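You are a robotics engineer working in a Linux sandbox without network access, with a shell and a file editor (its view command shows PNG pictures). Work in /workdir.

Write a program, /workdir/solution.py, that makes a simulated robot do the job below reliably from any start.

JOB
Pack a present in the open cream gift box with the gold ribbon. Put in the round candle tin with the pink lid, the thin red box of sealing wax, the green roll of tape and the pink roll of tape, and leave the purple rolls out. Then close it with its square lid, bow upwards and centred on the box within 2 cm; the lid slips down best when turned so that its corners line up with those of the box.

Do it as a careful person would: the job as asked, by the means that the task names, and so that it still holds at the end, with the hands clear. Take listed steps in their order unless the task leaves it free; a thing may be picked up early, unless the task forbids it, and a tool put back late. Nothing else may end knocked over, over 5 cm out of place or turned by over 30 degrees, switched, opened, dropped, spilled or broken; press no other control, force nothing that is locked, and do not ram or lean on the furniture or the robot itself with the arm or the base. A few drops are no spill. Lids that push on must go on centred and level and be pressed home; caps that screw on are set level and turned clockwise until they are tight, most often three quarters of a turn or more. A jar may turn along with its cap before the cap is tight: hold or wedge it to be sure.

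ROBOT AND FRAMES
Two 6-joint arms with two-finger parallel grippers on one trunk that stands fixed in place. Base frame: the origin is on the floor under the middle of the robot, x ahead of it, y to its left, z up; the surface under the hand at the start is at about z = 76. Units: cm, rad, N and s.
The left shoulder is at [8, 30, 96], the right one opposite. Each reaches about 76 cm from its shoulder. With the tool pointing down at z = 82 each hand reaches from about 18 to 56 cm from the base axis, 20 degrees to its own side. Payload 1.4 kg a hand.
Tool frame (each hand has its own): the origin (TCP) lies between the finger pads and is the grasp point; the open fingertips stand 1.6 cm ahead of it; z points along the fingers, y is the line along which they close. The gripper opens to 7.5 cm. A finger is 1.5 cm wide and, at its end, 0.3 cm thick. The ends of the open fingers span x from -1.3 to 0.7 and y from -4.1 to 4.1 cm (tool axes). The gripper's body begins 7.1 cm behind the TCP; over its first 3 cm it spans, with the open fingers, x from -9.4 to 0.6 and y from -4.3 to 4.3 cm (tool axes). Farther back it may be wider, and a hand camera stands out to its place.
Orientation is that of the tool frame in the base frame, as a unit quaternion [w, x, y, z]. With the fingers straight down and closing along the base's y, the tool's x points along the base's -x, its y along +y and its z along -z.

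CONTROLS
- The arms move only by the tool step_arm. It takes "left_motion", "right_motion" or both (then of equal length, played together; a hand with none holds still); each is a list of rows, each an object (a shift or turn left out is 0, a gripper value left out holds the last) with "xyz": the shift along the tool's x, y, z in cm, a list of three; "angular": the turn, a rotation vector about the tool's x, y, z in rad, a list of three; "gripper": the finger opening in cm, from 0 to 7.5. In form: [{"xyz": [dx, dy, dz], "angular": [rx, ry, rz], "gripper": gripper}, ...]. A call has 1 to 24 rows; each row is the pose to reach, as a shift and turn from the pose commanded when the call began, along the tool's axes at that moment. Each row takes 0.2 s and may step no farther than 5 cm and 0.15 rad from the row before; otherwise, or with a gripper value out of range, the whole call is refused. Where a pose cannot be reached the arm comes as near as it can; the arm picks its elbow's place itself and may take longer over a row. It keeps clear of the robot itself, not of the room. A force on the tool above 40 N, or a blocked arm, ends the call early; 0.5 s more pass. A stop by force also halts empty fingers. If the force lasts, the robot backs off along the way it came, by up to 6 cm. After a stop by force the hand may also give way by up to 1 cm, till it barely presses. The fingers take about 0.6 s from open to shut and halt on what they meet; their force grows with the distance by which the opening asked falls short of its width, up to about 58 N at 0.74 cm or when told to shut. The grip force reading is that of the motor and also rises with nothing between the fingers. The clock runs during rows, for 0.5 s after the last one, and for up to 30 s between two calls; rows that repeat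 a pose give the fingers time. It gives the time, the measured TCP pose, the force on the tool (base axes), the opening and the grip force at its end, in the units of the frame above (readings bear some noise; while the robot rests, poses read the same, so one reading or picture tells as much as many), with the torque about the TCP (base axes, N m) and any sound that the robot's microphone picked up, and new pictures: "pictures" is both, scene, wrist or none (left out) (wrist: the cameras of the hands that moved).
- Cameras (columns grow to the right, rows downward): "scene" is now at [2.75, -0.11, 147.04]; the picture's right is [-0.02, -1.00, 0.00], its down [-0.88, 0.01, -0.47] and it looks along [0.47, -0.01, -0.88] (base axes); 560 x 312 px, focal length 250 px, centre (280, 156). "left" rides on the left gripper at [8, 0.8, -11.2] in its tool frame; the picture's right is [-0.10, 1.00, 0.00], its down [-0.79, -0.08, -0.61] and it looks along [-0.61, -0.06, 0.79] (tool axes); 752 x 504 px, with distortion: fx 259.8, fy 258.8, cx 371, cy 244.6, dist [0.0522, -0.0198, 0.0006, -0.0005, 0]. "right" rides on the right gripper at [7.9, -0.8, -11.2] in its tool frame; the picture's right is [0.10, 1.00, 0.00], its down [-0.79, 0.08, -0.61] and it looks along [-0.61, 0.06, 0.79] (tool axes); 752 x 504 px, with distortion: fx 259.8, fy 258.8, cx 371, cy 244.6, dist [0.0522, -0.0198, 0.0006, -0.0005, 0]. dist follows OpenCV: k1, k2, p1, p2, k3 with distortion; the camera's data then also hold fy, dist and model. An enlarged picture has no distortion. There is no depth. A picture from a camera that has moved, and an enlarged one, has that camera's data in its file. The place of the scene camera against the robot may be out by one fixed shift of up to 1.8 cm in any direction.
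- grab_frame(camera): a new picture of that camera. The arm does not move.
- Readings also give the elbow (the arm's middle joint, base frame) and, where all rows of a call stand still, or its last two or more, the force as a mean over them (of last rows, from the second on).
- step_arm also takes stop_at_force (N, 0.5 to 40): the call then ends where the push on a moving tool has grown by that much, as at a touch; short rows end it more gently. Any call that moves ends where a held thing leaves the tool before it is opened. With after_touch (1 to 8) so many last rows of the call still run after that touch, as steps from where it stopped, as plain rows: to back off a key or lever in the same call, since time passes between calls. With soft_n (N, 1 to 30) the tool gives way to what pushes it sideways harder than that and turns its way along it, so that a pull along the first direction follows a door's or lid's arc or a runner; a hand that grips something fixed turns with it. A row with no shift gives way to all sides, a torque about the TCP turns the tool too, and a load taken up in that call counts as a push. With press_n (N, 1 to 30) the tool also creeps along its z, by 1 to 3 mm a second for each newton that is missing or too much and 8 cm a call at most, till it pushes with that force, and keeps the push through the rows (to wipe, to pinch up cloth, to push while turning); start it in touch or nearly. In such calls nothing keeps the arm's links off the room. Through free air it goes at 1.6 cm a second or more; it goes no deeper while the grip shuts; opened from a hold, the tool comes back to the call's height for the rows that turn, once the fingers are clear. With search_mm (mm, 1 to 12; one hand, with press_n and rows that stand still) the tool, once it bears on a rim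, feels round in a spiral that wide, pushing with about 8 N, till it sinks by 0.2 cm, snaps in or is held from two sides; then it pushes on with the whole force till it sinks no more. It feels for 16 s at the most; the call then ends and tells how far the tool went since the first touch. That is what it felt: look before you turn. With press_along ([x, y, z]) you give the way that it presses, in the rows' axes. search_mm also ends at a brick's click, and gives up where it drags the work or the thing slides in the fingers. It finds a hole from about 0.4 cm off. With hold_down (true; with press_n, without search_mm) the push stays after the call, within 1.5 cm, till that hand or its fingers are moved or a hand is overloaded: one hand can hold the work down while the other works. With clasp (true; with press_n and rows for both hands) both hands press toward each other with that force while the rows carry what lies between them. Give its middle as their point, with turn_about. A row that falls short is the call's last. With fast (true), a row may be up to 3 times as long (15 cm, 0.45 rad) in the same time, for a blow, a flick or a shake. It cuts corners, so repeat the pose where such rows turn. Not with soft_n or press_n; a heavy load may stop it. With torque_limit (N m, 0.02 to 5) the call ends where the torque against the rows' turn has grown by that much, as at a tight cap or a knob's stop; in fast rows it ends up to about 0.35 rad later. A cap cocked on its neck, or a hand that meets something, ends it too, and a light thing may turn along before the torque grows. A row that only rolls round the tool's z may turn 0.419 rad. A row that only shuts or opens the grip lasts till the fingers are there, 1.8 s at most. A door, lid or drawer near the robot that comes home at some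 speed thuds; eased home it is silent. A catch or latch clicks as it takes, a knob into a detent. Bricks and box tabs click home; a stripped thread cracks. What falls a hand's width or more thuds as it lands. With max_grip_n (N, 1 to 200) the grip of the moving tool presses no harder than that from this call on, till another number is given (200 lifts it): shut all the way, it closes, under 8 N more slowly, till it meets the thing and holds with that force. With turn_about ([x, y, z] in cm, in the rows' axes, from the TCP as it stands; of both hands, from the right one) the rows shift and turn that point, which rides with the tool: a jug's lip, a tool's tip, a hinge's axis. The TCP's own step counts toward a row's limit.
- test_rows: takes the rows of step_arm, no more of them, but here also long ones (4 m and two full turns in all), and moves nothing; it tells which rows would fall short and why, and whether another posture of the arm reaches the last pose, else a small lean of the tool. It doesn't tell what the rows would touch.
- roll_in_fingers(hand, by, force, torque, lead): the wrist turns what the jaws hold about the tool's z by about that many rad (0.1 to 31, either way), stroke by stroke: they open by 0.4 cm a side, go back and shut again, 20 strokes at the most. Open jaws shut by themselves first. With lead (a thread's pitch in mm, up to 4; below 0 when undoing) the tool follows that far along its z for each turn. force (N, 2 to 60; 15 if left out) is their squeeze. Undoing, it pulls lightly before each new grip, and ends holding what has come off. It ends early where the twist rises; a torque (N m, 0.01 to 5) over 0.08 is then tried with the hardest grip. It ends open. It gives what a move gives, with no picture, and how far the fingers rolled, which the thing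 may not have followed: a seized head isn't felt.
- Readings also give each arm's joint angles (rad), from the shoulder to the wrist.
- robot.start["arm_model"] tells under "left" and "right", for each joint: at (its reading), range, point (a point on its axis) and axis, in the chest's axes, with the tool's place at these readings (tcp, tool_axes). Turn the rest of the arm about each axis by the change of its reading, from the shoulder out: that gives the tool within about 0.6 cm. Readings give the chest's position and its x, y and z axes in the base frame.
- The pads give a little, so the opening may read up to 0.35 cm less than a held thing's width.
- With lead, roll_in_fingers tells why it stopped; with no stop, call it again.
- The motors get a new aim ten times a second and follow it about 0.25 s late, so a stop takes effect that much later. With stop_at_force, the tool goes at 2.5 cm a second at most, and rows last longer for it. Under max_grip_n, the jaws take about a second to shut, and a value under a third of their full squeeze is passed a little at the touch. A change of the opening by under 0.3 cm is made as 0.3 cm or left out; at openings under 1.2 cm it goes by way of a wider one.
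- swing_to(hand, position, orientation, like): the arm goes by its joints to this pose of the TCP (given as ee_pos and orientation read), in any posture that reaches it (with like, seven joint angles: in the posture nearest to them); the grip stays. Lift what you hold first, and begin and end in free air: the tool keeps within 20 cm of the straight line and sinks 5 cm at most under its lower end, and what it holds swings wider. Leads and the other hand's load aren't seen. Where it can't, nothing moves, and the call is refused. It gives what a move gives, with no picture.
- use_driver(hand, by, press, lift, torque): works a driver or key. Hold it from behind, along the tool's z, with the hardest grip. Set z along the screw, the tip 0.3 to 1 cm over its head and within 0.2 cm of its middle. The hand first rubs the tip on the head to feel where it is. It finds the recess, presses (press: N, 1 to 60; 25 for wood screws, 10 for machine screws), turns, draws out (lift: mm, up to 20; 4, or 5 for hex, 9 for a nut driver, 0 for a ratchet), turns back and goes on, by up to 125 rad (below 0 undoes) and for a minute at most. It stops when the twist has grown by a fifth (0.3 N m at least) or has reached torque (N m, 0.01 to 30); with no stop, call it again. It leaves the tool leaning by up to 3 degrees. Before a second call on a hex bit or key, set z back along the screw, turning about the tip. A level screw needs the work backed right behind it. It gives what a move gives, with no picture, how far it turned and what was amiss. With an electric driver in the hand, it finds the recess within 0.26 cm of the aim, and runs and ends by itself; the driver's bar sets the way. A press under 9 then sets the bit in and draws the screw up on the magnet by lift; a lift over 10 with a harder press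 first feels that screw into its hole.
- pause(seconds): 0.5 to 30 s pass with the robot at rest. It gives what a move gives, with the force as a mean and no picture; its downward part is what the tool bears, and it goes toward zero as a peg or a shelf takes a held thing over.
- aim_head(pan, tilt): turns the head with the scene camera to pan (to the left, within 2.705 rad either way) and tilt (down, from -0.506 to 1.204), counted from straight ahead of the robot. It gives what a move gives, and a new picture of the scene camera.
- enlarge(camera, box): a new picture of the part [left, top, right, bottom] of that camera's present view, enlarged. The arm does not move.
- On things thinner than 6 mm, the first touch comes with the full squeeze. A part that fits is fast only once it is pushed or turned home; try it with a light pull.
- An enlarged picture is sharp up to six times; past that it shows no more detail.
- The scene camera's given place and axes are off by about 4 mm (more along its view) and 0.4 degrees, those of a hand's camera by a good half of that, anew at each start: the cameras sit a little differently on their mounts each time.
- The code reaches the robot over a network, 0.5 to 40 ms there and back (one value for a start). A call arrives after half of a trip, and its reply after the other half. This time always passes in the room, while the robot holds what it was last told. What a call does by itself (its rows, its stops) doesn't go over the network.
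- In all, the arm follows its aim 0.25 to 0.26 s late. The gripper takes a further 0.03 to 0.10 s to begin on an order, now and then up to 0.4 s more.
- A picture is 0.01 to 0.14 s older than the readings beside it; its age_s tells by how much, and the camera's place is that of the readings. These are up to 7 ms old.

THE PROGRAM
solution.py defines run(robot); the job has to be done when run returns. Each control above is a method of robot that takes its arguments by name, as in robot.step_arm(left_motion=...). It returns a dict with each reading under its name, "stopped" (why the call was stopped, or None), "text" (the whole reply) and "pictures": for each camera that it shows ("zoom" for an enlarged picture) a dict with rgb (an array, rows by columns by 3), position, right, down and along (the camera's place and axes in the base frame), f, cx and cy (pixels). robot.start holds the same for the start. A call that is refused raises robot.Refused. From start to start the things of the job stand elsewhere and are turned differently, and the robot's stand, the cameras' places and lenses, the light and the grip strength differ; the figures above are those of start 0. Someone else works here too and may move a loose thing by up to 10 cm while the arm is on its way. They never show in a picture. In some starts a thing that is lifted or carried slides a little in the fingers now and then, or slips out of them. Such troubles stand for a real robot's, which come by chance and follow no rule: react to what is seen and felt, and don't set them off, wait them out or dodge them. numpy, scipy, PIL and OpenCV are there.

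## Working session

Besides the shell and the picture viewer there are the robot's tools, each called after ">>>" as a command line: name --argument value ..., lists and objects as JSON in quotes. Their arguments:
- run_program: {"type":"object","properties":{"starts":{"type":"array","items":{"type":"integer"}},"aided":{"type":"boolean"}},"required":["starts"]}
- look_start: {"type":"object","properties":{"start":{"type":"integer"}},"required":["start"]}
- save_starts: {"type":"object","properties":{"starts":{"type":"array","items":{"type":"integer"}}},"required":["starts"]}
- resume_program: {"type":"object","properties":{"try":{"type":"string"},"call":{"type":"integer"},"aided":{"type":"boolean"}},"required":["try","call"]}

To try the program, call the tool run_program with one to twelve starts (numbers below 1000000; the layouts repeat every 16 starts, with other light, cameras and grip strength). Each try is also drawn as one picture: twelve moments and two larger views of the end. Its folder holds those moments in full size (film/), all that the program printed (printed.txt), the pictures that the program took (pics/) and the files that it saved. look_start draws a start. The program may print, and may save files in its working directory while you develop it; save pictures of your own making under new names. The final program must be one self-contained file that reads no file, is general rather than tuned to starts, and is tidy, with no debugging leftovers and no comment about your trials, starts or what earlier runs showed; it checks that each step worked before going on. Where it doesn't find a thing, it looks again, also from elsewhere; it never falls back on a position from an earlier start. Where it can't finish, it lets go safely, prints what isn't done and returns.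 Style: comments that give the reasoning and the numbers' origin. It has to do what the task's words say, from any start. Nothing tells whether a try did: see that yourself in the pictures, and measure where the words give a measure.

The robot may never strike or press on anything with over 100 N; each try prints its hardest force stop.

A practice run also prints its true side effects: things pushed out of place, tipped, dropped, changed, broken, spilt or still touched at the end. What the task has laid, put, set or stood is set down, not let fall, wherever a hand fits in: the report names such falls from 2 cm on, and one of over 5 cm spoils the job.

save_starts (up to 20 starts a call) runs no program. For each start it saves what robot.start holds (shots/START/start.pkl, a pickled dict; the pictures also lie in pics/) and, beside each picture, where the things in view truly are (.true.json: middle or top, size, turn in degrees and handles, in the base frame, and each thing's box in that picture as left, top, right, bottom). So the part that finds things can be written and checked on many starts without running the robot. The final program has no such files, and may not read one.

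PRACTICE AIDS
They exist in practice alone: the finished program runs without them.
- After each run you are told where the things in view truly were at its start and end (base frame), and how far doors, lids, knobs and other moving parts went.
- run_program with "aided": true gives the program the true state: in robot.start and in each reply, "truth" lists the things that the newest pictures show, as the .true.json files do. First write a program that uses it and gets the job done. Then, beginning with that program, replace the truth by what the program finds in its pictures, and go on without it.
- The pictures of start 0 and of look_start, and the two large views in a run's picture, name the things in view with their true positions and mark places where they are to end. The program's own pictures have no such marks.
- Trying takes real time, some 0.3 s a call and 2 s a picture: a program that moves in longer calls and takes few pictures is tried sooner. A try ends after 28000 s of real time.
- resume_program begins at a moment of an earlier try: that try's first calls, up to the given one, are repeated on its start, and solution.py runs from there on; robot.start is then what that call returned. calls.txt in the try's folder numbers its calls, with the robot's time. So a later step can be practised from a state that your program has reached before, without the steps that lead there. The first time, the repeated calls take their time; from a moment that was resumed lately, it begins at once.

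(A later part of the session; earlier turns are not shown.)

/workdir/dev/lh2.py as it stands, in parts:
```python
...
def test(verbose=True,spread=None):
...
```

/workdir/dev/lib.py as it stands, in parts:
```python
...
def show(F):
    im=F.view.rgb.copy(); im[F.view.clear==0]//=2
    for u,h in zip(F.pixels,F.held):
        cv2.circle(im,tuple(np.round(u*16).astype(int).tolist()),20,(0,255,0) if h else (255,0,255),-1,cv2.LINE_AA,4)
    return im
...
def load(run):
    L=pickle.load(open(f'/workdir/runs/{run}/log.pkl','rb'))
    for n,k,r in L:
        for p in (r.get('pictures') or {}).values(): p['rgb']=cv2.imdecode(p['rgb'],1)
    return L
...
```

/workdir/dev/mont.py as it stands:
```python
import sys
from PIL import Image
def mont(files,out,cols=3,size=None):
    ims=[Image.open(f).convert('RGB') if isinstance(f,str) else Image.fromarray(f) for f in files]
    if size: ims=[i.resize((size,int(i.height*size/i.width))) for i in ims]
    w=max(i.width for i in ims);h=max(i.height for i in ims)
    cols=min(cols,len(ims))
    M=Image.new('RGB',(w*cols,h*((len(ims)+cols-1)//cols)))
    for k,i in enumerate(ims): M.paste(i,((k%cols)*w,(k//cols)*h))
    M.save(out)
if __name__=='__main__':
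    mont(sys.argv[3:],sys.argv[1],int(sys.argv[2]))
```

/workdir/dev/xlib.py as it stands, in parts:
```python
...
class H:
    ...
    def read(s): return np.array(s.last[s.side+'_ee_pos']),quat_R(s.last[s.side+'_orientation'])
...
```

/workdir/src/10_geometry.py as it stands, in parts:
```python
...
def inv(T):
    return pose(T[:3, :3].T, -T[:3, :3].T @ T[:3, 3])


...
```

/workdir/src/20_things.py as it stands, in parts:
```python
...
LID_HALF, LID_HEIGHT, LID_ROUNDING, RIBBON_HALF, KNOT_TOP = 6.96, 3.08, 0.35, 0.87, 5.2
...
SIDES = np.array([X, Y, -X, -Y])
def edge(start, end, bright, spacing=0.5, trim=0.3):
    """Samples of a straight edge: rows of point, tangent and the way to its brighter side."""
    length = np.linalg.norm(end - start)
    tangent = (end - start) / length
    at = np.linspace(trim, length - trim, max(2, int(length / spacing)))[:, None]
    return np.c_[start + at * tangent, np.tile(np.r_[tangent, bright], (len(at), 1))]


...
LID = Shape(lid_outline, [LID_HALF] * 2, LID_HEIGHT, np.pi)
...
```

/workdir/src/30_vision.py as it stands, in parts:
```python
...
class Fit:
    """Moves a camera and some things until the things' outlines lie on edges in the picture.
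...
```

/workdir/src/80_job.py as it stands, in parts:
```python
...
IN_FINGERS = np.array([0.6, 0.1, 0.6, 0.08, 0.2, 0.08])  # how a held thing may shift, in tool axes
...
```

```bash
cd /workdir && cat src/80_job.py
```

```text
# ---------------------------------------------------------------------------
# The job.
# ---------------------------------------------------------------------------

HEAD_AIMS = [(-0.05, 1.0), (0.3, 1.1), (-0.4, 0.9)]
# Calibration views: (of the hand's own side's landmark or of the box, cm short of it, turn of
# the heading, tilt, roll, height). They differ in every joint, so that each offset shows.
CALIBRATION_LOOKS = [(False, 9, 0.0, 0.3, 0.0, 93), (False, 10, 0.8, 0.3, 0.0, 92), (True, 10, -0.7, 0.3, 0.0, 91),
                     (True, 12, 0.0, 0.65, 0.0, 91), (False, 11, -0.4, 0.4, 0.3, 93)]
LANDMARK = np.array([0.15, 0.15, 1e-3, 1e-3, 1e-3, 0.01])  # how well the head's camera places a thing
IN_FINGERS = np.array([0.6, 0.1, 0.6, 0.08, 0.2, 0.08])  # how a held thing may shift, in tool axes
ASKEW = np.array([0, 0, 1.5, 0.15, 0.15, 0])  # a lid caught on the rim, or a present on others
HAND_HEIGHT = np.array([0, 0, 0.1, 0, 0, 0])  # what a hand's camera adds to the doubt in height
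TILTS = np.radians([0, 10, 20, 30, 40, 50])
GRIP_N = 20  # the things weigh under 1 N; card and the tin's lid shouldn't be crushed
# The lid's way on: its first corner's offsets beyond the box's two walls and depth below the rim,
# and its lean. At 0.19 rad the next two corners are 1.9 cm higher, so they stay over the rim.
LID_WAY = [(0.85, 0.85, -0.6, 0.19), (0.85, 0.85, 1.2, 0.19), (-0.7, 0.85, 1.2, 0.19), (-0.7, -0.7, 1.2, 0.19),
           (-1.1, -1.1, 1.2, 0), (-1.2, -1.2, 1.7, 0), (0, 0, LID_DEPTH + 0.1, 0)]
RELAY = 0.4  # the cost of setting a thing down on the desk, to take it with a better grasp
SETBACKS = 14


class Job:
    def __init__(self, robot):
        self.robot, self.head = robot, Head(robot)
        self.hands = [Hand(robot, "left"), Hand(robot, "right")]
        self.box = Thing("gift box", [BOX])
        self.lid = Thing("lid", [LID], "gold", ribbon_colour)
        self.presents = [Thing("candle tin", [TIN], "pink", tin_colour),
                         Thing("sealing wax", [WAX, WAX_FLAT], "red", wax_colour),
                         Thing("green tape", [TAPE], "green", tape_colour),
                         Thing("pink tape", [TAPE], "pink", tape_colour)]
        self.things = [self.box, self.lid, *self.presents]
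        self.packed = {}  # present: its pose in the box's frame
        self.grasps = []  # (thing, hand, tilt) of each grasp that was begun
        self.relayed = set()
        self.surveyed = self.lid_tried = self.closed = False

    def on_desk(self, *but):
        return [thing for thing in self.things if thing.pose is not None and thing not in but]

    def obstacles(self, *but):
        return [(thing.shape, thing.pose) for thing in self.on_desk(*but)]

    def contents(self):
        return [(thing.shape, T) for thing, T in self.packed.items()]

    def holder(self, thing):
        return next((hand for hand in self.hands if hand.load is thing), None)

    def clear_for(self, hand=None):
        for other in self.hands:
            if other is not hand:
                other.park()

    # Looking ---------------------------------------------------------------

    def survey(self):
        """Find, with the arms out of the way, all that is neither packed nor held."""
        self.clear_for()
        missing = [thing for thing in self.things if thing not in self.packed and not self.holder(thing)]
        self.head.aim(*HEAD_AIMS[0])
        if self.lid_tried and self.lid in missing and self.find_lid_on_box():
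            missing = [thing for thing in missing if thing not in (self.box, self.lid)]
        for aim in HEAD_AIMS:
            if missing:
                if aim != HEAD_AIMS[0]:
                    self.head.aim(*aim)
                for thing, fit in self.head.find(missing).items():
                    thing.take(fit)
                    thing.pose = upright(*thing.pose[:2, 3], DESK, yaw_of(thing.pose))
                    note('survey', thing.name, thing.pose[:2, 3], float(np.degrees(yaw_of(thing.pose))), fit.support)
                    missing.remove(thing)
        for thing in missing:
            note('MISSING', thing.name)
            if thing is not self.box:
                thing.pose = None
        if self.box in missing:
            raise Setback("the gift box isn't to be seen")
        self.surveyed = True

    def find_lid_on_box(self):
        """Look whether the lid lies on the box, and if so whether it sits right."""
        view = self.head.zoom(np.vstack([self.box.hull(), self.box.hull() + 5 * Z]), 1.9)
        lid = self.lid.near(view, self.box.pose[:3, 3], 8, floor=RIM - LID_DEPTH / 2, leeway=ASKEW)
        if not lid or lid.poses[0][2, 3] < DESK + 4:
            return False
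        self.lid.take(lid)
        view.hide(self.lid.hull())
        box = max((Fit(view, [(BOX, T, view.on_desk)]) for T in (
            self.box.pose, self.box.aligned(upright(*self.lid.pose[:2, 3], DESK, yaw_of(self.lid.pose))))), key=merit)
        if box.support[0] > 0.65:
            self.box.take(box)
        on_box = inv(self.box.pose) @ self.lid.pose
        # One picture tells the distance poorly, so the lid's offset is taken across the line of
        # sight. Caught on the rim, it would lean by 0.18 rad or be 2.6 cm too high.
        sight = carry(inv(self.box.pose), view.pose[:3, 3]) - on_box[:3, 3]
        offset = on_box[:3, 3] - (BOX_HEIGHT - LID_DEPTH) * Z
        self.closed = (np.linalg.norm(np.cross(offset, sight)) < 0.6 * np.linalg.norm(sight)
                       and offset[2] < 1.4 and lean_of(on_box) < 0.08)
        note('lid on box', on_box[:3, 3], float(np.degrees(lean_of(on_box))), float(np.degrees(yaw_of(on_box))), lid.support, box.support, box.shown, self.closed)
        return True

    def calibrate(self, hand):
        """Learn where the hand truly is from its camera's views of the box and the lid."""
        self.clear_for(hand)
        hand.forget()
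        views, learnt, anchors = [], 0, set()
        for own_side, short, swing, tilt, roll, height in CALIBRATION_LOOKS:
            anchor = self.lid if own_side and hand.side == "right" and self.lid.pose is not None else self.box
            toward = anchor.pose[:3, 3] - hand.chain.base
            axes = tool_axes(np.arctan2(toward[1], toward[0]) + swing, tilt, roll)
            ahead = np.cross(axes[:, 1], Z)
            with contextlib.suppress(ShortFall):  # any pose will do, since the readings tell it
                hand.travel(hand.aloft(pose(axes, (*(anchor.pose[:3, 3] - short * ahead)[:2], height))), OPEN)
            view = hand.look()
            views.append(view)
            anchors.add(anchor)
            T = anchor.pose
            for rough in search(view, anchor.shape, T[:2, 3] - 4, T[:2, 3] + 4, DESK, 2):
                alone = Fit(view, [(anchor.shape, anchor.aligned(rough), view.on_desk)], view.doubt, reach=1.5)
                fit = Fit(view, [(anchor.shape, T, LANDMARK)] + [(*o, LANDMARK) for o in self.obstacles(anchor)],
                          view.doubt, T @ inv(alone.poses[0]) @ alone.camera, reach=0.8)
                # A moved anchor would be at odds with the other things, or with what is known already.
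                surprise = fit.step[:6] @ np.linalg.solve(view.doubt, fit.step[:6])
                others = fit.support[1:][fit.shown[1:] > 0.6]
                note('cal', fit.step[:3], np.degrees(fit.step[3:6]), float(surprise), fit.support, fit.shown)
                if fit.support[0] > 0.75 and surprise < 40 and (len(others) < 2 or others.max() > 0.6):
                    hand.learn(fit)
                    learnt += 1
                    break
        hand.seat = camera_seat(views, hand.mount)
        note('seat', hand.seat, learnt, calib=(hand.side, hand.errors, hand.seat))
        if learnt < 3:
            raise Setback(f"the {hand.side} hand's camera didn't find the box where it was")
        hand.park()
        for anchor in anchors:  # had one been moved meanwhile, the calibration would be out by as much
            self.spot(self.head.zoom(anchor.hull()), anchor, 0.7)
        hand.calibrated = True

    def spot(self, view, thing, limit=1.8):
        """Refine a thing's pose in a picture. It is a setback if it has moved by over `limit`."""
        before = thing.pose
        leeway = ASKEW / 3 if before[2, 3] > DESK + 1 else HAND_HEIGHT
        fit = thing.near(view, before[:3, 3], 4, support=0.5, floor=before[2, 3], leeway=leeway)  # glare can take half
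        if not fit:
            raise Setback(f"the {thing.name} isn't where it was")
        moved = thing.moved(fit)
        thing.take(fit)
        note('  spot', thing.name, thing.pose[:3, 3], (thing.pose - before)[:3, 3], float(moved), fit.support, fit.shown, spot=(thing.name, thing.pose, view.pose))
        if moved > limit:
            raise Setback(f"the {thing.name} has been moved")

    def look_into_box(self, thing):
        """Look straight down into the box, and round it, for a present."""
        target = self.box.pose[:3, 3]
        _, T, hand = min(((*plan_look(hand, target, 29.0), hand) for hand in self.hands if not hand.load),
                         key=lambda plan: plan[0])
        self.clear_for(hand)
        with contextlib.suppress(ShortFall):
            hand.travel(hand.aloft(T), OPEN)
        view = hand.look()
        self.spot(view, self.box)
        inner = BOX_HALF - 2 * BOX_WALL
        inside = view.through(carry(self.box.pose, corners((-inner, -inner, BOX_HEIGHT), (inner, inner, BOX_HEIGHT))))
        floors = {BOX_FLOOR} | {T[2, 3] + other.shape.height for other, T in self.packed.items() if other is not thing}
        thing.pose = self.box.pose @ self.packed[thing] if thing in self.packed else None
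        fits = [thing.near(inside, target, 5, floor=DESK + floor, leeway=ASKEW / 2, support=0.55) for floor in floors]
        fits = [fit for fit in fits if fit and BOX.outside(carry(inv(self.box.pose), fit.poses[0][:3, 3])) < 0]
        thing.pose = None
        if fits:
            fit = max(fits, key=merit)
            thing.shape, T = fit.things[0][0], inv(self.box.pose) @ fit.poses[0]
            # The picture tells the height poorly; what lies under the thing tells it well.
            self.packed.pop(thing, None)
            self.note_packed(thing, T)
            note('in box', thing.name, T[:3, 3], float(np.degrees(lean_of(fit.poses[0]))), fit.support, fit.shown)
            return
        note('NOT SEEN in box', thing.name)
        fit = thing.near(view, target, 22)
        if fit and BOX.outside(carry(inv(self.box.pose), fit.poses[0][:3, 3])) > 0:
            self.packed.pop(thing, None)
            thing.take(fit)

    def note_packed(self, thing, T):
        self.packed[thing] = upright(*T[:2, 3], rest_height(T[None, :3, 3], self.contents())[0], yaw_of(T))

    def check_hold(self, hand):
        """Look how the load sits in the fingers now. Returns the picture with the load masked."""
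        shape = hand.load.shape
        if not hand.holds():
            raise Setback(f"the {hand.load.name} slipped out of the fingers")
        view = hand.look()
        camera, view.pose = view.pose, inv(view.tool) @ view.pose
        fit = max((Fit(view, [(shape, inv(hand.grip), IN_FINGERS)], reach=reach) for reach in (0.4, 1.5)), key=merit)
        note('  hold', fit.step[6:9], np.degrees(fit.step[9:]), fit.support, fit.shown, hand.opening(), hold=(hand.load.name, hand.side, hand.grip, view.pose, view.tool, hand.opening()))
        if shape is LID and fit.support[0] > 0.6:
            hand.grip = inv(fit.poses[0])
        view.hide(carry(inv(hand.grip), shape.hull))
        view.pose = camera
        return view

    # Handling --------------------------------------------------------------

    def placing_costs(self, thing):
        """For each hand and tilt of the grasp, the cost of putting a thing where it belongs."""
        def cost(hand, tilt):
            if thing is self.lid:
                return self.lid_way(hand, grip_on(LID, tilt))[0] + 0.2 * tilt  # upright, the knot holds best
            return plan_place(hand, thing.shape, grip_on(thing.shape, tilt), self.box.pose, self.contents())[0]
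        return {(hand, tilt): cost(hand, tilt) for hand in self.hands for tilt in TILTS}

    def choose(self, thing):
        """The hand and the tilt to take a thing with. A grasp that came to nothing before costs more."""
        placing, costs = self.placing_costs(thing), {}
        for (hand, tilt), place in placing.items():
            pick = plan_pick(hand, thing.shape, thing.pose, tilt, self.obstacles(thing))[0]
            if pick < 1.5:
                costs[hand, tilt] = (pick + min(place, min(placing.values()) + RELAY)
                                     + 0.1 * self.grasps.count((thing, hand, tilt)))
        if not costs:
            raise Setback(f"no hand gets at the {thing.name}")
        hand, tilt = min(costs, key=costs.get)
        note('PACK', thing.name, hand.side, float(np.degrees(tilt)), float(costs[hand, tilt]), float(placing[hand, tilt]))
        self.grasps.append((thing, hand, tilt))
        return hand, tilt

    def relay(self, hand, cost, placing):
        """Set the load down on the desk, once at most, if another grasp would place it much better."""
        thing, best = hand.load, min(placing, key=placing.get)
        if thing in self.relayed or cost < placing[best] + RELAY:
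            return False
        detour, frame = plan_relay(hand, *best, self.obstacles())
        note('RELAY', float(cost), float(placing[best]), float(detour), frame[:3, 3], best[0].side)
        if detour > min(cost - placing[best], 1):
            return False
        self.relayed.add(thing)
        self.set_down(hand, frame)
        return True

    def set_down(self, hand, frame):
        thing = hand.load
        self.clear_for(hand)
        hand.travel(shifted(frame, 3 * Z) @ hand.grip)
        self.check_hold(hand)
        hand.enter(shifted(frame, 0.1 * Z) @ hand.grip, 0.3, 2, sink=0.3)
        lying = hand.pose() @ inv(hand.grip)
        thing.pose = upright(*lying[:2, 3], frame[2, 3], yaw_of(lying))
        hand.let_go(min(width_of(thing.shape) + 2.2, OPEN))
        hand.back_out()

    def pick(self, hand, thing, tilt):
        self.clear_for(hand)
        shape, grip = thing.shape, grip_on(thing.shape, tilt)
        opening = min(width_of(shape) + 2.2, OPEN)
        frame = plan_pick(hand, shape, thing.pose, tilt, self.obstacles(thing))[1]
        own = inv(thing.pose) @ frame @ grip
        # Come down in stages and look again at each, since the thing may be moved meanwhile.
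        hand.travel(shifted(thing.pose @ own, 7 * Z), opening)
        self.spot(hand.look(), thing)
        hand.enter(shifted(thing.pose @ own, 2.6 * Z), 0.3, sink=0.3)
        self.spot(hand.look(), thing)
        hand.settle(shifted(thing.pose @ own, 2.6 * Z), 0.2, sink=0.3)
        if hand.enter(thing.pose @ own, 0.15)[2] > 0.5:
            raise Setback(f"the fingers didn't come down round the {thing.name}")
        held = hand.shut(GRIP_N)
        note('shut', thing.name, held, hand.reply[hand.side + '_finger_force'])
        if abs(held - width_of(shape) + 0.2) > 0.6:
            hand.let_go(opening)
            raise Setback(f"the fingers missed the {thing.name}")
        # The fingers have centred it between them.
        reached = grip @ inv(thing.pose @ own) @ hand.pose()
        hand.load, hand.grip = thing, pose(grip[:3, :3], reached[:3, 3] * [1, 0, 1])
        hand.origin, hand.way_out, thing.pose = thing.pose @ own @ inv(grip), [], None
        self.check_hold(hand)
        hand.glide(shifted(hand.pose(), 3 * Z), pace=1.0)
        self.check_hold(hand)

    def put_in(self, hand):
        thing, shape = hand.load, hand.load.shape
        self.clear_for(hand)
        planned = hand.grip
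        cost, frame, entry = plan_place(hand, shape, planned, self.box.pose, self.contents())
        note('plan', float(cost), frame[:3, 3], entry)
        if cost > 1.5 * RELAY and self.relay(hand, cost, self.placing_costs(thing)):
            return

        def tool(share):
            return self.box.pose @ shifted(frame, share * entry) @ planned
        # Look at the box from a little back and above, where the load hides less of it.
        hand.travel(shifted(tool(1), 2 * Z + 4 * np.cross(Z, tool(1)[:3, 1])))
        self.spot(self.check_hold(hand), self.box)
        hand.glide(tool(1))
        hand.settle(tool(1), 0.25)
        self.spot(self.check_hold(hand), self.box)
        hand.settle(tool(1), 0.2)
        # Little settling on the last leg, where it would wind the arm up against what it touches.
        for share, tolerance, tries in ((0.6, 0.2, 3), (0.3, 0.2, 3), (0.1, 0.2, 2), (0, 0.45, 1)):
            miss = hand.enter(tool(share), tolerance, tries, sink=0.6)
            if np.linalg.norm(miss) > 1.0:  # friction alone holds the hand off by up to 0.7 cm
                note('BLOCKED', share, miss)
                break
        lying = inv(self.box.pose) @ hand.pose() @ inv(hand.grip)
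        if lying[2, 3] > frame[2, 3] + 2.5:
            raise Setback(f"the {thing.name} caught on the way in")
        note('release', lying[:3, 3], miss, hand.opening())
        self.note_packed(thing, lying)
        opening = width_of(shape) + RELEASE
        hand.let_go(opening)
        if hand.opening() < opening - 0.12:  # the fingers bear on the box's walls and would lift it
            hand.let_go(opening - 0.3)
        hand.back_out()
        self.look_into_box(thing)
        if thing not in self.packed:
            raise Setback(f"the {thing.name} lies beside the box")

    def pack(self, thing):
        if not self.holder(thing) and (thing.pose is None or BOX.outside(carry(inv(self.box.pose), thing.pose[:3, 3])) < 0.3):
            thing.pose = None
            self.look_into_box(thing)
            if thing in self.packed:
                return
            if thing.pose is None:
                raise Setback(f"the {thing.name} isn't to be seen")
        if not self.holder(thing):
            hand, tilt = self.choose(thing)
            self.pick(hand, thing, tilt)
        self.put_in(self.holder(thing))

    def lid_way(self, hand, grip):
        """The cost of setting the lid on with this grip, and the lid's poses on the way.

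        The lid has only 0.17 cm of play a side, and the arm wobbles by as much. So it goes on
        corner first, wide of the box, and draws first one and then the other of that corner's
        walls against the box, which squares the box to it. It keeps on drawing while it is
        levelled, so that all the play is at the far walls as they pass the rim.
        """
        plans = []
        for quarter, corner in np.ndindex(4, 4):
            a, b = self.box.pose[:3, :3] @ SIDES[corner], self.box.pose[:3, :3] @ SIDES[corner - 1]
            seat = self.box.pose @ upright(0, 0, BOX_HEIGHT, quarter * np.pi / 2)
            way = np.array([nudge(np.r_[out_a * a + out_b * b - depth * Z, lean * np.cross(Z, a + b) / np.sqrt(2)],
                                  seat[:3, 3] + LID_HALF * (a + b)) @ seat for out_a, out_b, depth, lean in LID_WAY])
            outward = (seat[:3, 3] - hand.chain.base)[:2]
            # Pressed down, the arm gives way outward: with the near corner first, that helps.
            cost = (strain(hand, way @ grip).max() + 0.05 * (hand.solve(way @ grip)[0][:, 5] ** 2).max()
                    + 0.1 * (a + b)[:2] @ outward / np.linalg.norm(outward))
            plans.append((cost, way))
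        return min(plans, key=lambda plan: plan[0])

    def close(self):
        if not self.holder(self.lid):
            if self.lid.pose is None:
                raise Setback("the lid isn't to be seen")
            hand, tilt = self.choose(self.lid)
            if self.lid.pose[2, 3] < DESK + 1:
                # The lid will hide the box, so the hand looks at it first, from about where it will be.
                self.clear_for(hand)
                T = self.lid_way(hand, grip_on(LID, tilt))[1][-1] @ grip_on(LID, tilt)
                with contextlib.suppress(ShortFall):
                    hand.travel(shifted(T, 6 * Z + 4 * np.cross(Z, T[:3, 1])), OPEN)
                self.spot(hand.look(), self.box)
            self.pick(hand, self.lid, tilt)
        hand = self.holder(self.lid)
        if self.relay(hand, self.lid_way(hand, hand.grip)[0], self.placing_costs(self.lid)):
            return
        self.lid_tried = True
        self.put_lid_on(hand)
        self.lid.pose = hand.pose() @ inv(hand.grip)
        hand.let_go(4)
        hand.back_out()
        self.survey()
        if not self.closed:
            raise Setback("the lid doesn't sit right")

    def put_lid_on(self, hand):
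        self.clear_for(hand)
        over, down, *drawing, level, sunk, seated = self.lid_way(hand, hand.grip)[1]
        hand.travel(shifted(over, 1.5 * Z) @ hand.grip)
        self.check_hold(hand)
        hand.glide(over @ hand.grip)
        hand.settle(over @ hand.grip, 0.15)
        hand.way_out = [shifted(hand.pose(), 2 * Z)]
        for T in (down, *drawing):
            hand.glide(T @ hand.grip, pace=0.3)
            miss = hand.settle(T @ hand.grip, 0.2, 2)
            note('lid step', miss)
            if miss[2] > 0.55:
                raise Setback("the lid's corner came down on the rim")
        hand.play(hand.line(hand.pose(), level @ hand.grip, 0.25) + hand.line(level @ hand.grip, sunk @ hand.grip, 0.25))
        hand.way_out = [shifted(hand.pose(), 3 * Z)]
        self.check_hold(hand)
        note('lid sunk', difference(hand.pose() @ inv(hand.grip), sunk))
        if carry(hand.pose() @ inv(hand.grip), LID.foot)[:, 2].max() > RIM - 0.7:
            raise Setback("the lid caught on the rim")
        # The lid's walls take the box back to where it stood.
        hand.glide(seated @ hand.grip, pace=0.4)
        miss = hand.settle(seated @ hand.grip, 0.25, 1)
        note('lid seated', miss)
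        hand.way_out = [shifted(hand.pose(), 4 * Z)]

    def work(self):
        """Do whatever is still to be done."""
        reply = self.robot.pause(seconds=1.0)  # what has slipped comes to rest
        for hand in self.hands:
            hand.reply = reply
            if hand.load and not hand.holds():
                hand.load = None
            hand.back_out()
        if not self.surveyed:
            self.survey()
        for hand in self.hands[::-1]:
            if not hand.calibrated:
                self.calibrate(hand)
        for thing in self.presents:
            while thing not in self.packed:
                self.pack(thing)
        while not self.closed:
            self.close()

    def give_up(self):
        """Put back what the hands hold, draw them off, and tell what is left undone."""
        for hand in self.hands:
            try:
                hand.back_out()
                if hand.load:
                    self.set_down(hand, hand.origin)
                hand.park()
            except (Setback, self.robot.Refused) as setback:
                print(f"The {hand.side} hand couldn't be cleared:", setback)
        undone = [f"the {thing.name} isn't in the box" for thing in self.presents if thing not in self.packed]
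        print("Not done:", "; ".join(undone + ["the box isn't closed"]))


def run(robot):
    job = Job(robot)
    for count in range(1, SETBACKS + 1):
        try:
            job.work()
            print("Done: the four presents are in the box and its lid is on.")
            return
        except (Setback, robot.Refused) as setback:
            note('SETBACK', setback)
            print("Looking again:", str(setback).split(";")[0][:80])
            job.surveyed = False
            if count % 5 == 0:  # so many setbacks may come from a bad calibration
                for hand in job.hands:
                    hand.calibrated &= bool(hand.load or job.lid_tried)
    job.give_up()
```

```bash
cd /workdir && cat dev/lh.py; echo ------; cat dev/lh2.py; echo ------; cat dev/spy.py; echo -----; cat dev/lib.py; ls dev; ls runs | tail -30; df -h /workdir /tmp
```

```text
"""lh.py NNN..: in-hand lid pictures -> /tmp/lid.pkl"""
exec(open('/workdir/dev/lib.py').read())
out=[]
for a in sys.argv[1:]:
  for d in sorted(glob.glob('/workdir/runs/'+a+'*')):
    L=pickle.load(open(d+'/log.pkl','rb')); i=-1; seq=[]
    for n,k,r in L:
        if n!='note':
            i+=1
            if n=='grab_frame': rr=r
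            continue
        if 'hold' in k and k['hold'][0]=='lid':
            name,side,grip,cam,tool,op=k['hold']; p=dict(rr['pictures'][side]); p['rgb']=cv2.imdecode(p['rgb'],1)
            t=[t for t in rr.get('truth') or [] if t['name']=='box lid']
            if t: seq.append((i,p,grip,cam,tool,op,t[0]))
    if seq: out.append((d[-12:],seq))
pickle.dump(out,open('/tmp/lid.pkl','wb')); print(len(out))
------
exec(open('/workdir/dev/lib.py').read())
S=pickle.load(open('/tmp/lid.pkl','rb'))
def mk(p,cam,op):
    v=View(p); v.pose=cam; hide_gripper(v,np.eye(4),op); return v
def err(T,t): return np.degrees(wrap(yaw_of(T)-np.radians(t['yaw']),np.pi)),np.degrees(lean_of(T))-t['tilt']
def test(verbose=True,spread=None):
  E=[];ims=[]
  for run,seq in S:
    g=seq[0][2]; line='%s t%2.0f'%(run,np.degrees(np.arccos(-g[2,2]))); g0=g
    for i,p,_,cam,tool,op,t in seq[:3]:
        v=mk(p,cam,op); f=max((Fit(v,[(LID,inv(g),IN_FINGERS if spread is None else spread)],reach=r) for r in (.4,1.5)),key=merit)
        if f.support[0]>.6: g=inv(f.poses[0])
        line+=' | s%.2f raw %4.1f %4.1f fit %4.1f %4.1f'%(f.support[0],*err(tool@inv(g0),t),*err(tool@inv(g),t)); E.append((*err(tool@inv(g0),t),*err(tool@inv(g),t)))
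        if f.support[0]<.75 and len(ims)<6 and i==seq[1][0]: ims.append(show(f)[:300,130:620])
    if verbose: print(line)
  print('rms',np.sqrt((np.array(E)**2).mean(0)),'max',np.abs(E).max(0))
  if ims:
    while len(ims)%3: ims.append(ims[0]*0)
    cv2.imwrite('/tmp/a.png',np.vstack([np.hstack(ims[i:i+3]) for i in range(0,len(ims),3)])[...,::-1])
if __name__=='__main__': test()
------


import pickle as _pickle
class _Spy:
    def __init__(s, robot):
        s._r = robot; s.start = robot.start; s.Refused = robot.Refused; s.log = [('start', {}, s._slim(robot.start))]
    @staticmethod
    def _slim(r):
        r = dict(r)
        if r.get('pictures'):
            r['pictures'] = {k: {**v, 'rgb': cv2.imencode('.jpg', v['rgb'], [cv2.IMWRITE_JPEG_QUALITY, 98, cv2.IMWRITE_JPEG_SAMPLING_FACTOR, cv2.IMWRITE_JPEG_SAMPLING_FACTOR_444])[1]} for k, v in r['pictures'].items()}
        return r
    def __getattr__(s, name):
        def call(**kw):
            r = getattr(s._r, name)(**kw); s.log.append((name, kw, s._slim(r))); return r
        return call
_SPY = []
def note(*a, **data):
    if a: _SPY[1].write('[%d] ' % (len([e for e in _SPY[0].log if e[0] != 'note']) - 1) + ' '.join(np.array2string(np.asarray(x), precision=2, suppress_small=True, max_line_width=200) if isinstance(x, (np.ndarray, float, list)) else str(x) for x in a) + '\n'); _SPY[1].flush()
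    if data: _SPY[0].log.append(('note', data, {}))
_run = run
def run(robot):
    _SPY[:] = [_Spy(robot), open('notes.txt', 'w')]
    try:
        _run(_SPY[0])
    finally:
        _pickle.dump(_SPY[0].log, open('log.pkl', 'wb'))
-----
import glob,pickle,sys,json
import numpy as np
np.set_printoptions(precision=2,suppress=True,linewidth=170)
sys.path.insert(0,'/workdir/dev')
from mont import mont
for f in sorted(glob.glob('/workdir/src/*.py')): exec(compile(open(f).read(),f,'exec'))
def show(F):
    im=F.view.rgb.copy(); im[F.view.clear==0]//=2
    for u,h in zip(F.pixels,F.held):
        cv2.circle(im,tuple(np.round(u*16).astype(int).tolist()),20,(0,255,0) if h else (255,0,255),-1,cv2.LINE_AA,4)
    return im
def start_of(s): return pickle.load(open(f'/workdir/shots/{s}/start.pkl','rb'))
def truth_of(s):
    th={}
    for c in ('scene','left','right'):
        for t in json.load(open(f'/workdir/shots/{s}/pics/000_{c}.true.json'))['things']: th[(t['name'],tuple(t.get('centre',[0])))]=t
    return list(th.values())
SH={'gift box':BOX,'box lid':LID,'washi tape roll':TAPE,'rose tin lid':TIN,'sealing wax box':WAX}
def true_things(tr):
    return [(SH[t['name']],upright(*t['centre'][:2],76,np.radians(t['yaw']+90))) for t in tr if t['name'] in SH]
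def note(*a,**k): pass
def load(run):
    L=pickle.load(open(f'/workdir/runs/{run}/log.pkl','rb'))
    for n,k,r in L:
        for p in (r.get('pictures') or {}).values(): p['rgb']=cv2.imdecode(p['rgb'],1)
    return L
class Fake:
    def __init__(s,start): s.start=start
build.sh
c1.py
e1.py
e2.py
e3.py
e4.py
end.py
f1.py
f2.py
f3.py
far.py
fit0.py
g1.py
head.py
j1.py
k1.py
k2.py
kin.py
l1.py
lh.py
lh2.py
lib.py
mk.sh
mont.py
n.sh
opt.py
p1.py
p2.py
p3.py
pics.py
plot.py
poses.pkl
pp.py
reach.py
s.sh
slide.py
span.py
spy.py
steps.py
t1.py
t2.py
t3.py
tr.py
v1.py
v2.py
v3.py
v4.py
v5.py
v6.py
ve.py
vis.py
vt.py
x_body.py
x_lid.py
xlib.py
020_start14
020_start15
020_start17
020_start19
020_start20
020_start21
020_start24
020_start25
021_start100
021_start101
021_start102
021_start103
021_start104
021_start105
021_start106
021_start107
021_start108
021_start11
021_start13
021_start24
022_start102
022_start108
022_start109
022_start110
022_start111
022_start112
022_start113
022_start114
022_start115
022_start116
Filesystem      Size  Used Avail Use% Mounted on
/dev/vda        252G  5.5G   76G   7% /
/dev/vda        252G  5.5G   76G   7% /
```

```bash
cd /workdir && ls -la /tmp/lid.pkl && python3 dev/lh2.py | tail -34 && cat > /tmp/q.py <<'E'
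exec(open('/workdir/dev/lib.py').read())
S=pickle.load(open('/tmp/lid.pkl','rb'))
ims=[]
for run,seq in S:
    if run[-3:] in('102','109','112','113') and run.startswith('022'):
        ims.append(seq[1][1]['rgb'])
cv2.imwrite('/tmp/b.png',np.vstack([np.hstack(ims[:2]),np.hstack(ims[2:4])])[...,::-1])
E
python3 /tmp/q.py
```

```text
-rw-r--r-- 1 agent agent 143411059 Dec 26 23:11 /tmp/lid.pkl
/020_start10 t30 | s0.91 raw  1.4  0.5 fit -0.3  0.3 | s0.92 raw  3.3  0.5 fit  0.0  0.3 | s0.74 raw  3.0  0.6 fit -0.5 -0.3
/020_start12 t20 | s0.91 raw  2.0  0.7 fit  0.2  0.4 | s0.90 raw  3.1  0.7 fit  0.0  0.2 | s0.87 raw  1.6 -0.7 fit -0.8 -0.2
/020_start13 t30 | s0.84 raw  1.0  0.3 fit -0.0  0.3 | s0.86 raw  1.9 -0.1 fit -0.1 -0.5 | s0.91 raw  5.2 -0.1 fit  0.5 -0.3
/020_start14 t50 | s0.84 raw  5.7  0.5 fit  0.2  0.0 | s0.83 raw  5.7  0.2 fit  0.1 -0.3 | s0.86 raw  6.2 -0.5 fit  0.3 -0.1
/020_start15 t40 | s0.92 raw  1.4  0.3 fit  0.3  0.3 | s0.93 raw  3.4  0.3 fit  0.2  0.3 | s0.92 raw  4.1  0.5 fit  0.8  0.0
/020_start17 t40 | s0.61 raw  2.2  0.3 fit  0.2  0.4 | s0.62 raw  2.3 -0.7 fit  0.2 -0.2 | s0.87 raw  2.8 -0.0 fit  0.4  0.4
/020_start19 t30 | s0.68 raw -0.0  0.2 fit  0.1  0.8 | s0.66 raw  0.1  0.4 fit  0.4  0.9 | s0.91 raw  0.5  0.2 fit  0.9  0.3
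/020_start20 t30 | s0.63 raw  1.6  0.4 fit  0.3  0.4 | s0.65 raw  3.7 -1.1 fit -0.1 -0.6 | s0.78 raw  4.3  0.2 fit  0.2 -0.2
/020_start21 t40 | s0.94 raw  6.3  0.8 fit  0.1  0.4 | s0.90 raw  6.3 -0.2 fit -0.3 -0.3 | s0.75 raw  6.6 -0.1 fit -0.1 -0.0
/020_start25 t50 | s0.86 raw  6.0  0.1 fit -0.3  0.2 | s0.85 raw  5.9  0.1 fit -0.5  0.2 | s0.60 raw  6.5  0.2 fit  0.3  0.3
021_start100 t30 | s0.62 raw  0.7  0.4 fit  0.2  0.5 | s0.61 raw  0.7  0.5 fit  0.1  0.7 | s0.80 raw  1.0  0.1 fit  0.5 -0.0
021_start101 t40 | s0.94 raw  5.4  0.3 fit  0.1  0.2 | s0.91 raw  6.3  0.4 fit  0.5  0.4 | s0.73 raw  7.8  2.4 fit  0.4  0.2
021_start103 t10 | s0.94 raw  0.5  0.7 fit  0.4  0.6 | s0.92 raw  0.6  0.7 fit  0.4  0.5 | s0.79 raw  0.1  0.9 fit -0.1  0.3
021_start104 t10 | s0.92 raw  1.5  0.4 fit  0.1  0.1 | s0.91 raw  2.4  0.2 fit  0.7  0.1 | s0.76 raw  0.5 -0.4 fit  0.9  0.0
021_start105 t50 | s0.86 raw  4.4  0.2 fit -0.1  0.3 | s0.88 raw  5.3  0.4 fit  0.4  0.5 | s0.64 raw  4.7 -0.2 fit -0.3 -0.3
021_start106 t30 | s0.91 raw  1.8  0.4 fit  0.1  0.1 | s0.90 raw  1.7 -0.6 fit  0.0 -0.3 | s0.73 raw  1.9  0.2 fit  0.1  0.0
021_start107 t40 | s0.80 raw  5.3  0.1 fit -0.5  0.8 | s0.78 raw  5.3 -0.6 fit -0.6 -0.2 | s0.64 raw  6.0 -0.5 fit  0.3  0.3
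021_start108 t20 | s0.92 raw  6.3  0.3 fit  0.8  0.4 | s0.92 raw  6.4  0.4 fit  0.9  0.5 | s0.80 raw  5.2 -0.3 fit -0.1 -0.3
/021_start11 t40 | s0.80 raw  0.1  1.2 fit  0.0  0.8 | s0.78 raw  0.1 -0.3 fit  0.0 -0.3 | s0.76 raw  0.7  0.2 fit  0.5  0.3
/021_start13 t30 | s0.89 raw  4.6  0.2 fit -0.3  0.5 | s0.88 raw  4.5  0.1 fit -0.4  0.6 | s0.90 raw  7.2  0.5 fit -0.2 -0.3
/021_start24 t20 | s0.82 raw  0.3  0.1 fit -0.4  0.2 | s0.85 raw  0.2  0.5 fit -0.4  0.4 | s0.91 raw  0.1 -0.5 fit -0.5 -0.5
022_start102 t50 | s0.61 raw  7.5  0.3 fit -0.3  0.9 | s0.69 raw  7.5 -0.0 fit -5.3  6.5 | s0.52 raw  8.0  0.1 fit -5.8 -1.3
022_start108 t30 | s0.91 raw  1.8  0.2 fit  0.6  0.3 | s0.90 raw  1.8 -0.3 fit  0.7 -0.2 | s0.78 raw  1.5  0.5 fit  0.5  0.5
022_start109 t30 | s0.91 raw  2.0  0.3 fit -0.4  0.4 | s0.91 raw  2.0  0.7 fit -0.5  0.6 | s0.91 raw  4.3 -0.5 fit  0.2 -0.4
022_start110 t50 | s0.84 raw  6.7  0.2 fit  0.1  0.1 | s0.81 raw  6.8 -0.4 fit  0.1 -0.4 | s0.88 raw -0.9 -3.3 fit  0.2  0.5
022_start111 t40 | s0.90 raw  3.9  0.3 fit -0.5  0.2 | s0.94 raw  4.9  0.4 fit  0.0  0.1 | s0.93 raw  5.0  0.2 fit  0.1 -0.2
022_start112 t30 | s0.88 raw  4.8  0.4 fit  0.1  0.1 | s0.87 raw  1.8 -1.5 fit -0.2 -0.3 | s0.78 raw  1.7 -1.1 fit -0.4 -0.1
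022_start113 t40 | s0.62 raw  2.0  0.6 fit  0.8  0.4 | s0.63 raw  2.0  0.6 fit  0.6  0.5 | s0.90 raw  1.9  0.0 fit  0.2 -0.0
022_start114 t40 | s0.84 raw  5.7  0.4 fit -0.4  1.1 | s0.84 raw  5.8  0.4 fit -0.4  0.5 | s0.79 raw  6.7 -0.4 fit  0.2 -0.2
022_start115 t20 | s0.80 raw  1.8  0.5 fit -0.1  0.5 | s0.79 raw  1.8  0.1 fit -0.1  0.1 | s0.81 raw  2.0 -0.6 fit  0.1 -0.2
022_start116 t30 | s0.63 raw  0.5  0.2 fit  0.2  0.5 | s0.62 raw  0.6 -0.6 fit  0.2 -0.2 | s0.79 raw  0.4 -0.1 fit  0.0 -0.0
rms [4.07 0.64 0.9  0.79] max [8.05 3.34 5.84 6.45]
```

View /tmp/b.png

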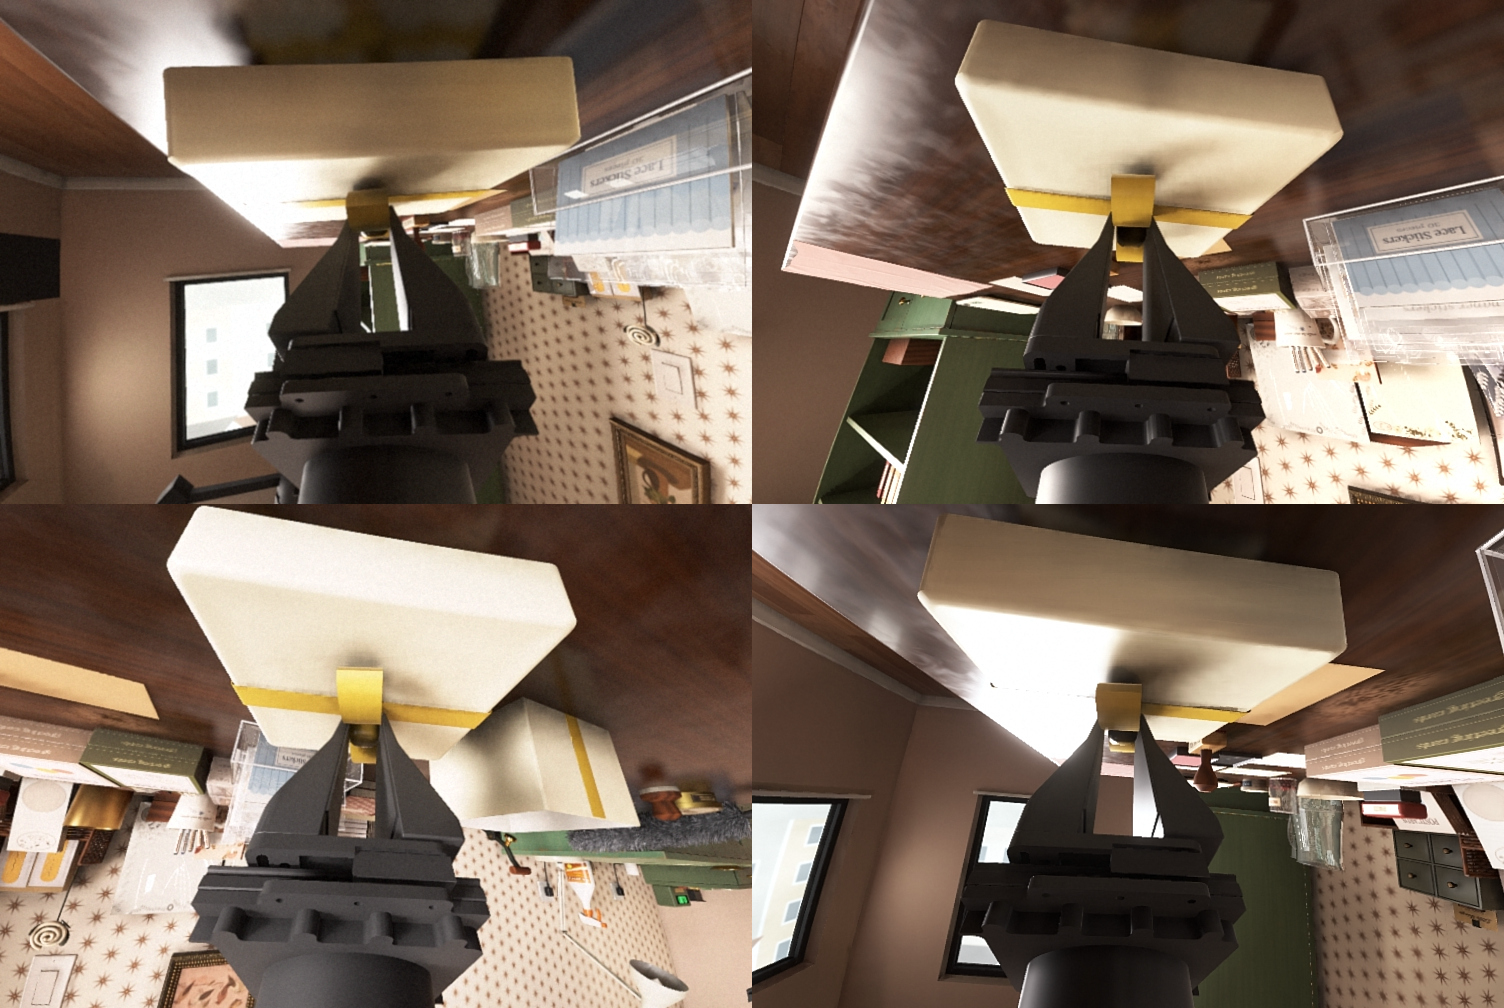

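```bash
cd /workdir && cat > /tmp/sub.py <<'E'
def sub(f,a,b,n=1):
    p='/workdir/src/'+f; s=open(p).read()
    assert s.count(a)>=1, ('missing',a)
    assert n!=1 or s.count(a)==1, ('many',a)
    open(p,'w').write(s.replace(a,b))
E
cat > /tmp/q.py <<'E'
import sys; sys.argv=['x']
__name__='x'
exec(open('/workdir/dev/lh2.py').read())
old=LID.outline
def mkout(rc,sp,top=False):
  def f(eye):
    h=LID_HALF; edges=[old(eye)]
    for n,t in zip(SIDES,np.roll(SIDES,-1,0)):
        if (eye@n>h)!=(eye@t>h):
            core=(h-rc)*(n+t); out=np.cross(Z,eye-core); out*=np.sign(out@core)/np.linalg.norm(out)
            edges.append(edge(core+rc*out,core+rc*out+LID_HEIGHT*Z,-out,sp,0.4))
    return np.vstack(edges)
  return f
print('old'); test(False)
for rc in (0,0.15,0.35):
  for sp in (0.5,0.25):
    LID.outline=mkout(rc,sp); print(rc,sp); test(False)
E
python3 /tmp/q.py
```

```text
old
rms [4.07 0.64 0.9  0.79] max [8.05 3.34 5.84 6.45]
0 0.5
rms [4.07 0.64 1.1  0.47] max [8.05 3.34 7.55 1.38]
0 0.25
rms [4.07 0.64 1.38 0.73] max [8.05 3.34 7.55 2.29]
0.15 0.5
rms [4.07 0.64 1.32 0.46] max [8.05 3.34 7.55 1.35]
0.15 0.25
rms [4.07 0.64 0.81 0.79] max [8.05 3.34 3.7  2.57]
0.35 0.5
rms [4.07 0.64 0.51 0.5 ] max [8.05 3.34 2.24 1.81]
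0.35 0.25
rms [4.07 0.64 0.56 0.56] max [8.05 3.34 2.24 1.72]
```

```bash
cd /workdir && cat >> /tmp/q.py <<'E'
E
cat > /tmp/q2.py <<'E'
exec(open('/tmp/q.py').read().split("print('old')")[0])
for rc in (0.15,0.25,0.35):
  LID.outline=mkout(rc,0.5)
  ims=[]
  for run,seq in S:
    if run in ('022_start102','022_start109'):
      g=seq[0][2]
      for i,p,_,cam,tool,op,t in seq[:2]:
        v=mk(p,cam,op); fs=[Fit(v,[(LID,inv(g),IN_FINGERS)],reach=r) for r in (.4,1.5)]
        for f in fs: print(rc,run,'%.2f'%f.support[0],np.array(err(tool@f.poses[0],t)),f.step[6:9])
        f=max(fs,key=merit)
        if f.support[0]>.5: g=inv(f.poses[0])
        ims.append(cv2.resize(show(f)[:280,130:620],None,fx=1.6,fy=1.6))
cv2.imwrite('/tmp/a.png',np.vstack([np.hstack(ims[:2]),np.hstack(ims[2:4])])[...,::-1])
E
python3 /tmp/q2.py
```

```text
0.15 022_start102 0.33 [9.48 2.77] [-0.05  0.02  0.38]
0.15 022_start102 0.59 [1.45 1.63] [-0.37  0.01  0.92]
0.15 022_start102 0.63 [ 0.63 -0.42] [ 0.04 -0.03  0.01]
0.15 022_start102 0.63 [ 0.65 -0.43] [ 0.04 -0.03  0.01]
0.15 022_start109 0.83 [-0.43  0.39] [0.08 0.08 0.01]
0.15 022_start109 0.83 [-0.44  0.39] [0.08 0.08 0.01]
0.15 022_start109 0.82 [-0.5   0.55] [-0.    0.01 -0.  ]
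0.15 022_start109 0.82 [-0.5   0.55] [-0.  0. -0.]
0.25 022_start102 0.33 [9.48 2.77] [-0.05  0.02  0.38]
0.25 022_start102 0.65 [0.56 0.91] [-0.32 -0.02  0.84]
0.25 022_start102 0.65 [ 0.48 -0.32] [ 0.01 -0.    0.01]
0.25 022_start102 0.64 [ 0.46 -0.3 ] [ 0.01 -0.01  0.01]
0.25 022_start109 0.83 [-0.43  0.38] [0.08 0.08 0.01]
0.25 022_start109 0.83 [-0.43  0.39] [0.08 0.08 0.01]
0.25 022_start109 0.83 [-0.5   0.56] [ 0.    0.01 -0.  ]
0.25 022_start109 0.80 [-0.48  0.47] [-0.  0. -0.]
0.35 022_start102 0.35 [9.36 2.74] [-0.05  0.02  0.39]
0.35 022_start102 0.65 [0.14 0.75] [-0.29 -0.03  0.76]
0.35 022_start102 0.62 [ 0.15 -0.02] [ 0.01 -0.    0.01]
0.35 022_start102 0.62 [ 0.16 -0.02] [ 0.01 -0.    0.01]
0.35 022_start109 0.86 [-0.25  0.58] [0.06 0.05 0.04]
0.35 022_start109 0.86 [-0.25  0.57] [0.06 0.05 0.04]
0.35 022_start109 0.86 [-0.37  0.12] [ 0.    0.01 -0.01]
0.35 022_start109 0.86 [-0.37  0.13] [ 0.    0.01 -0.01]
```

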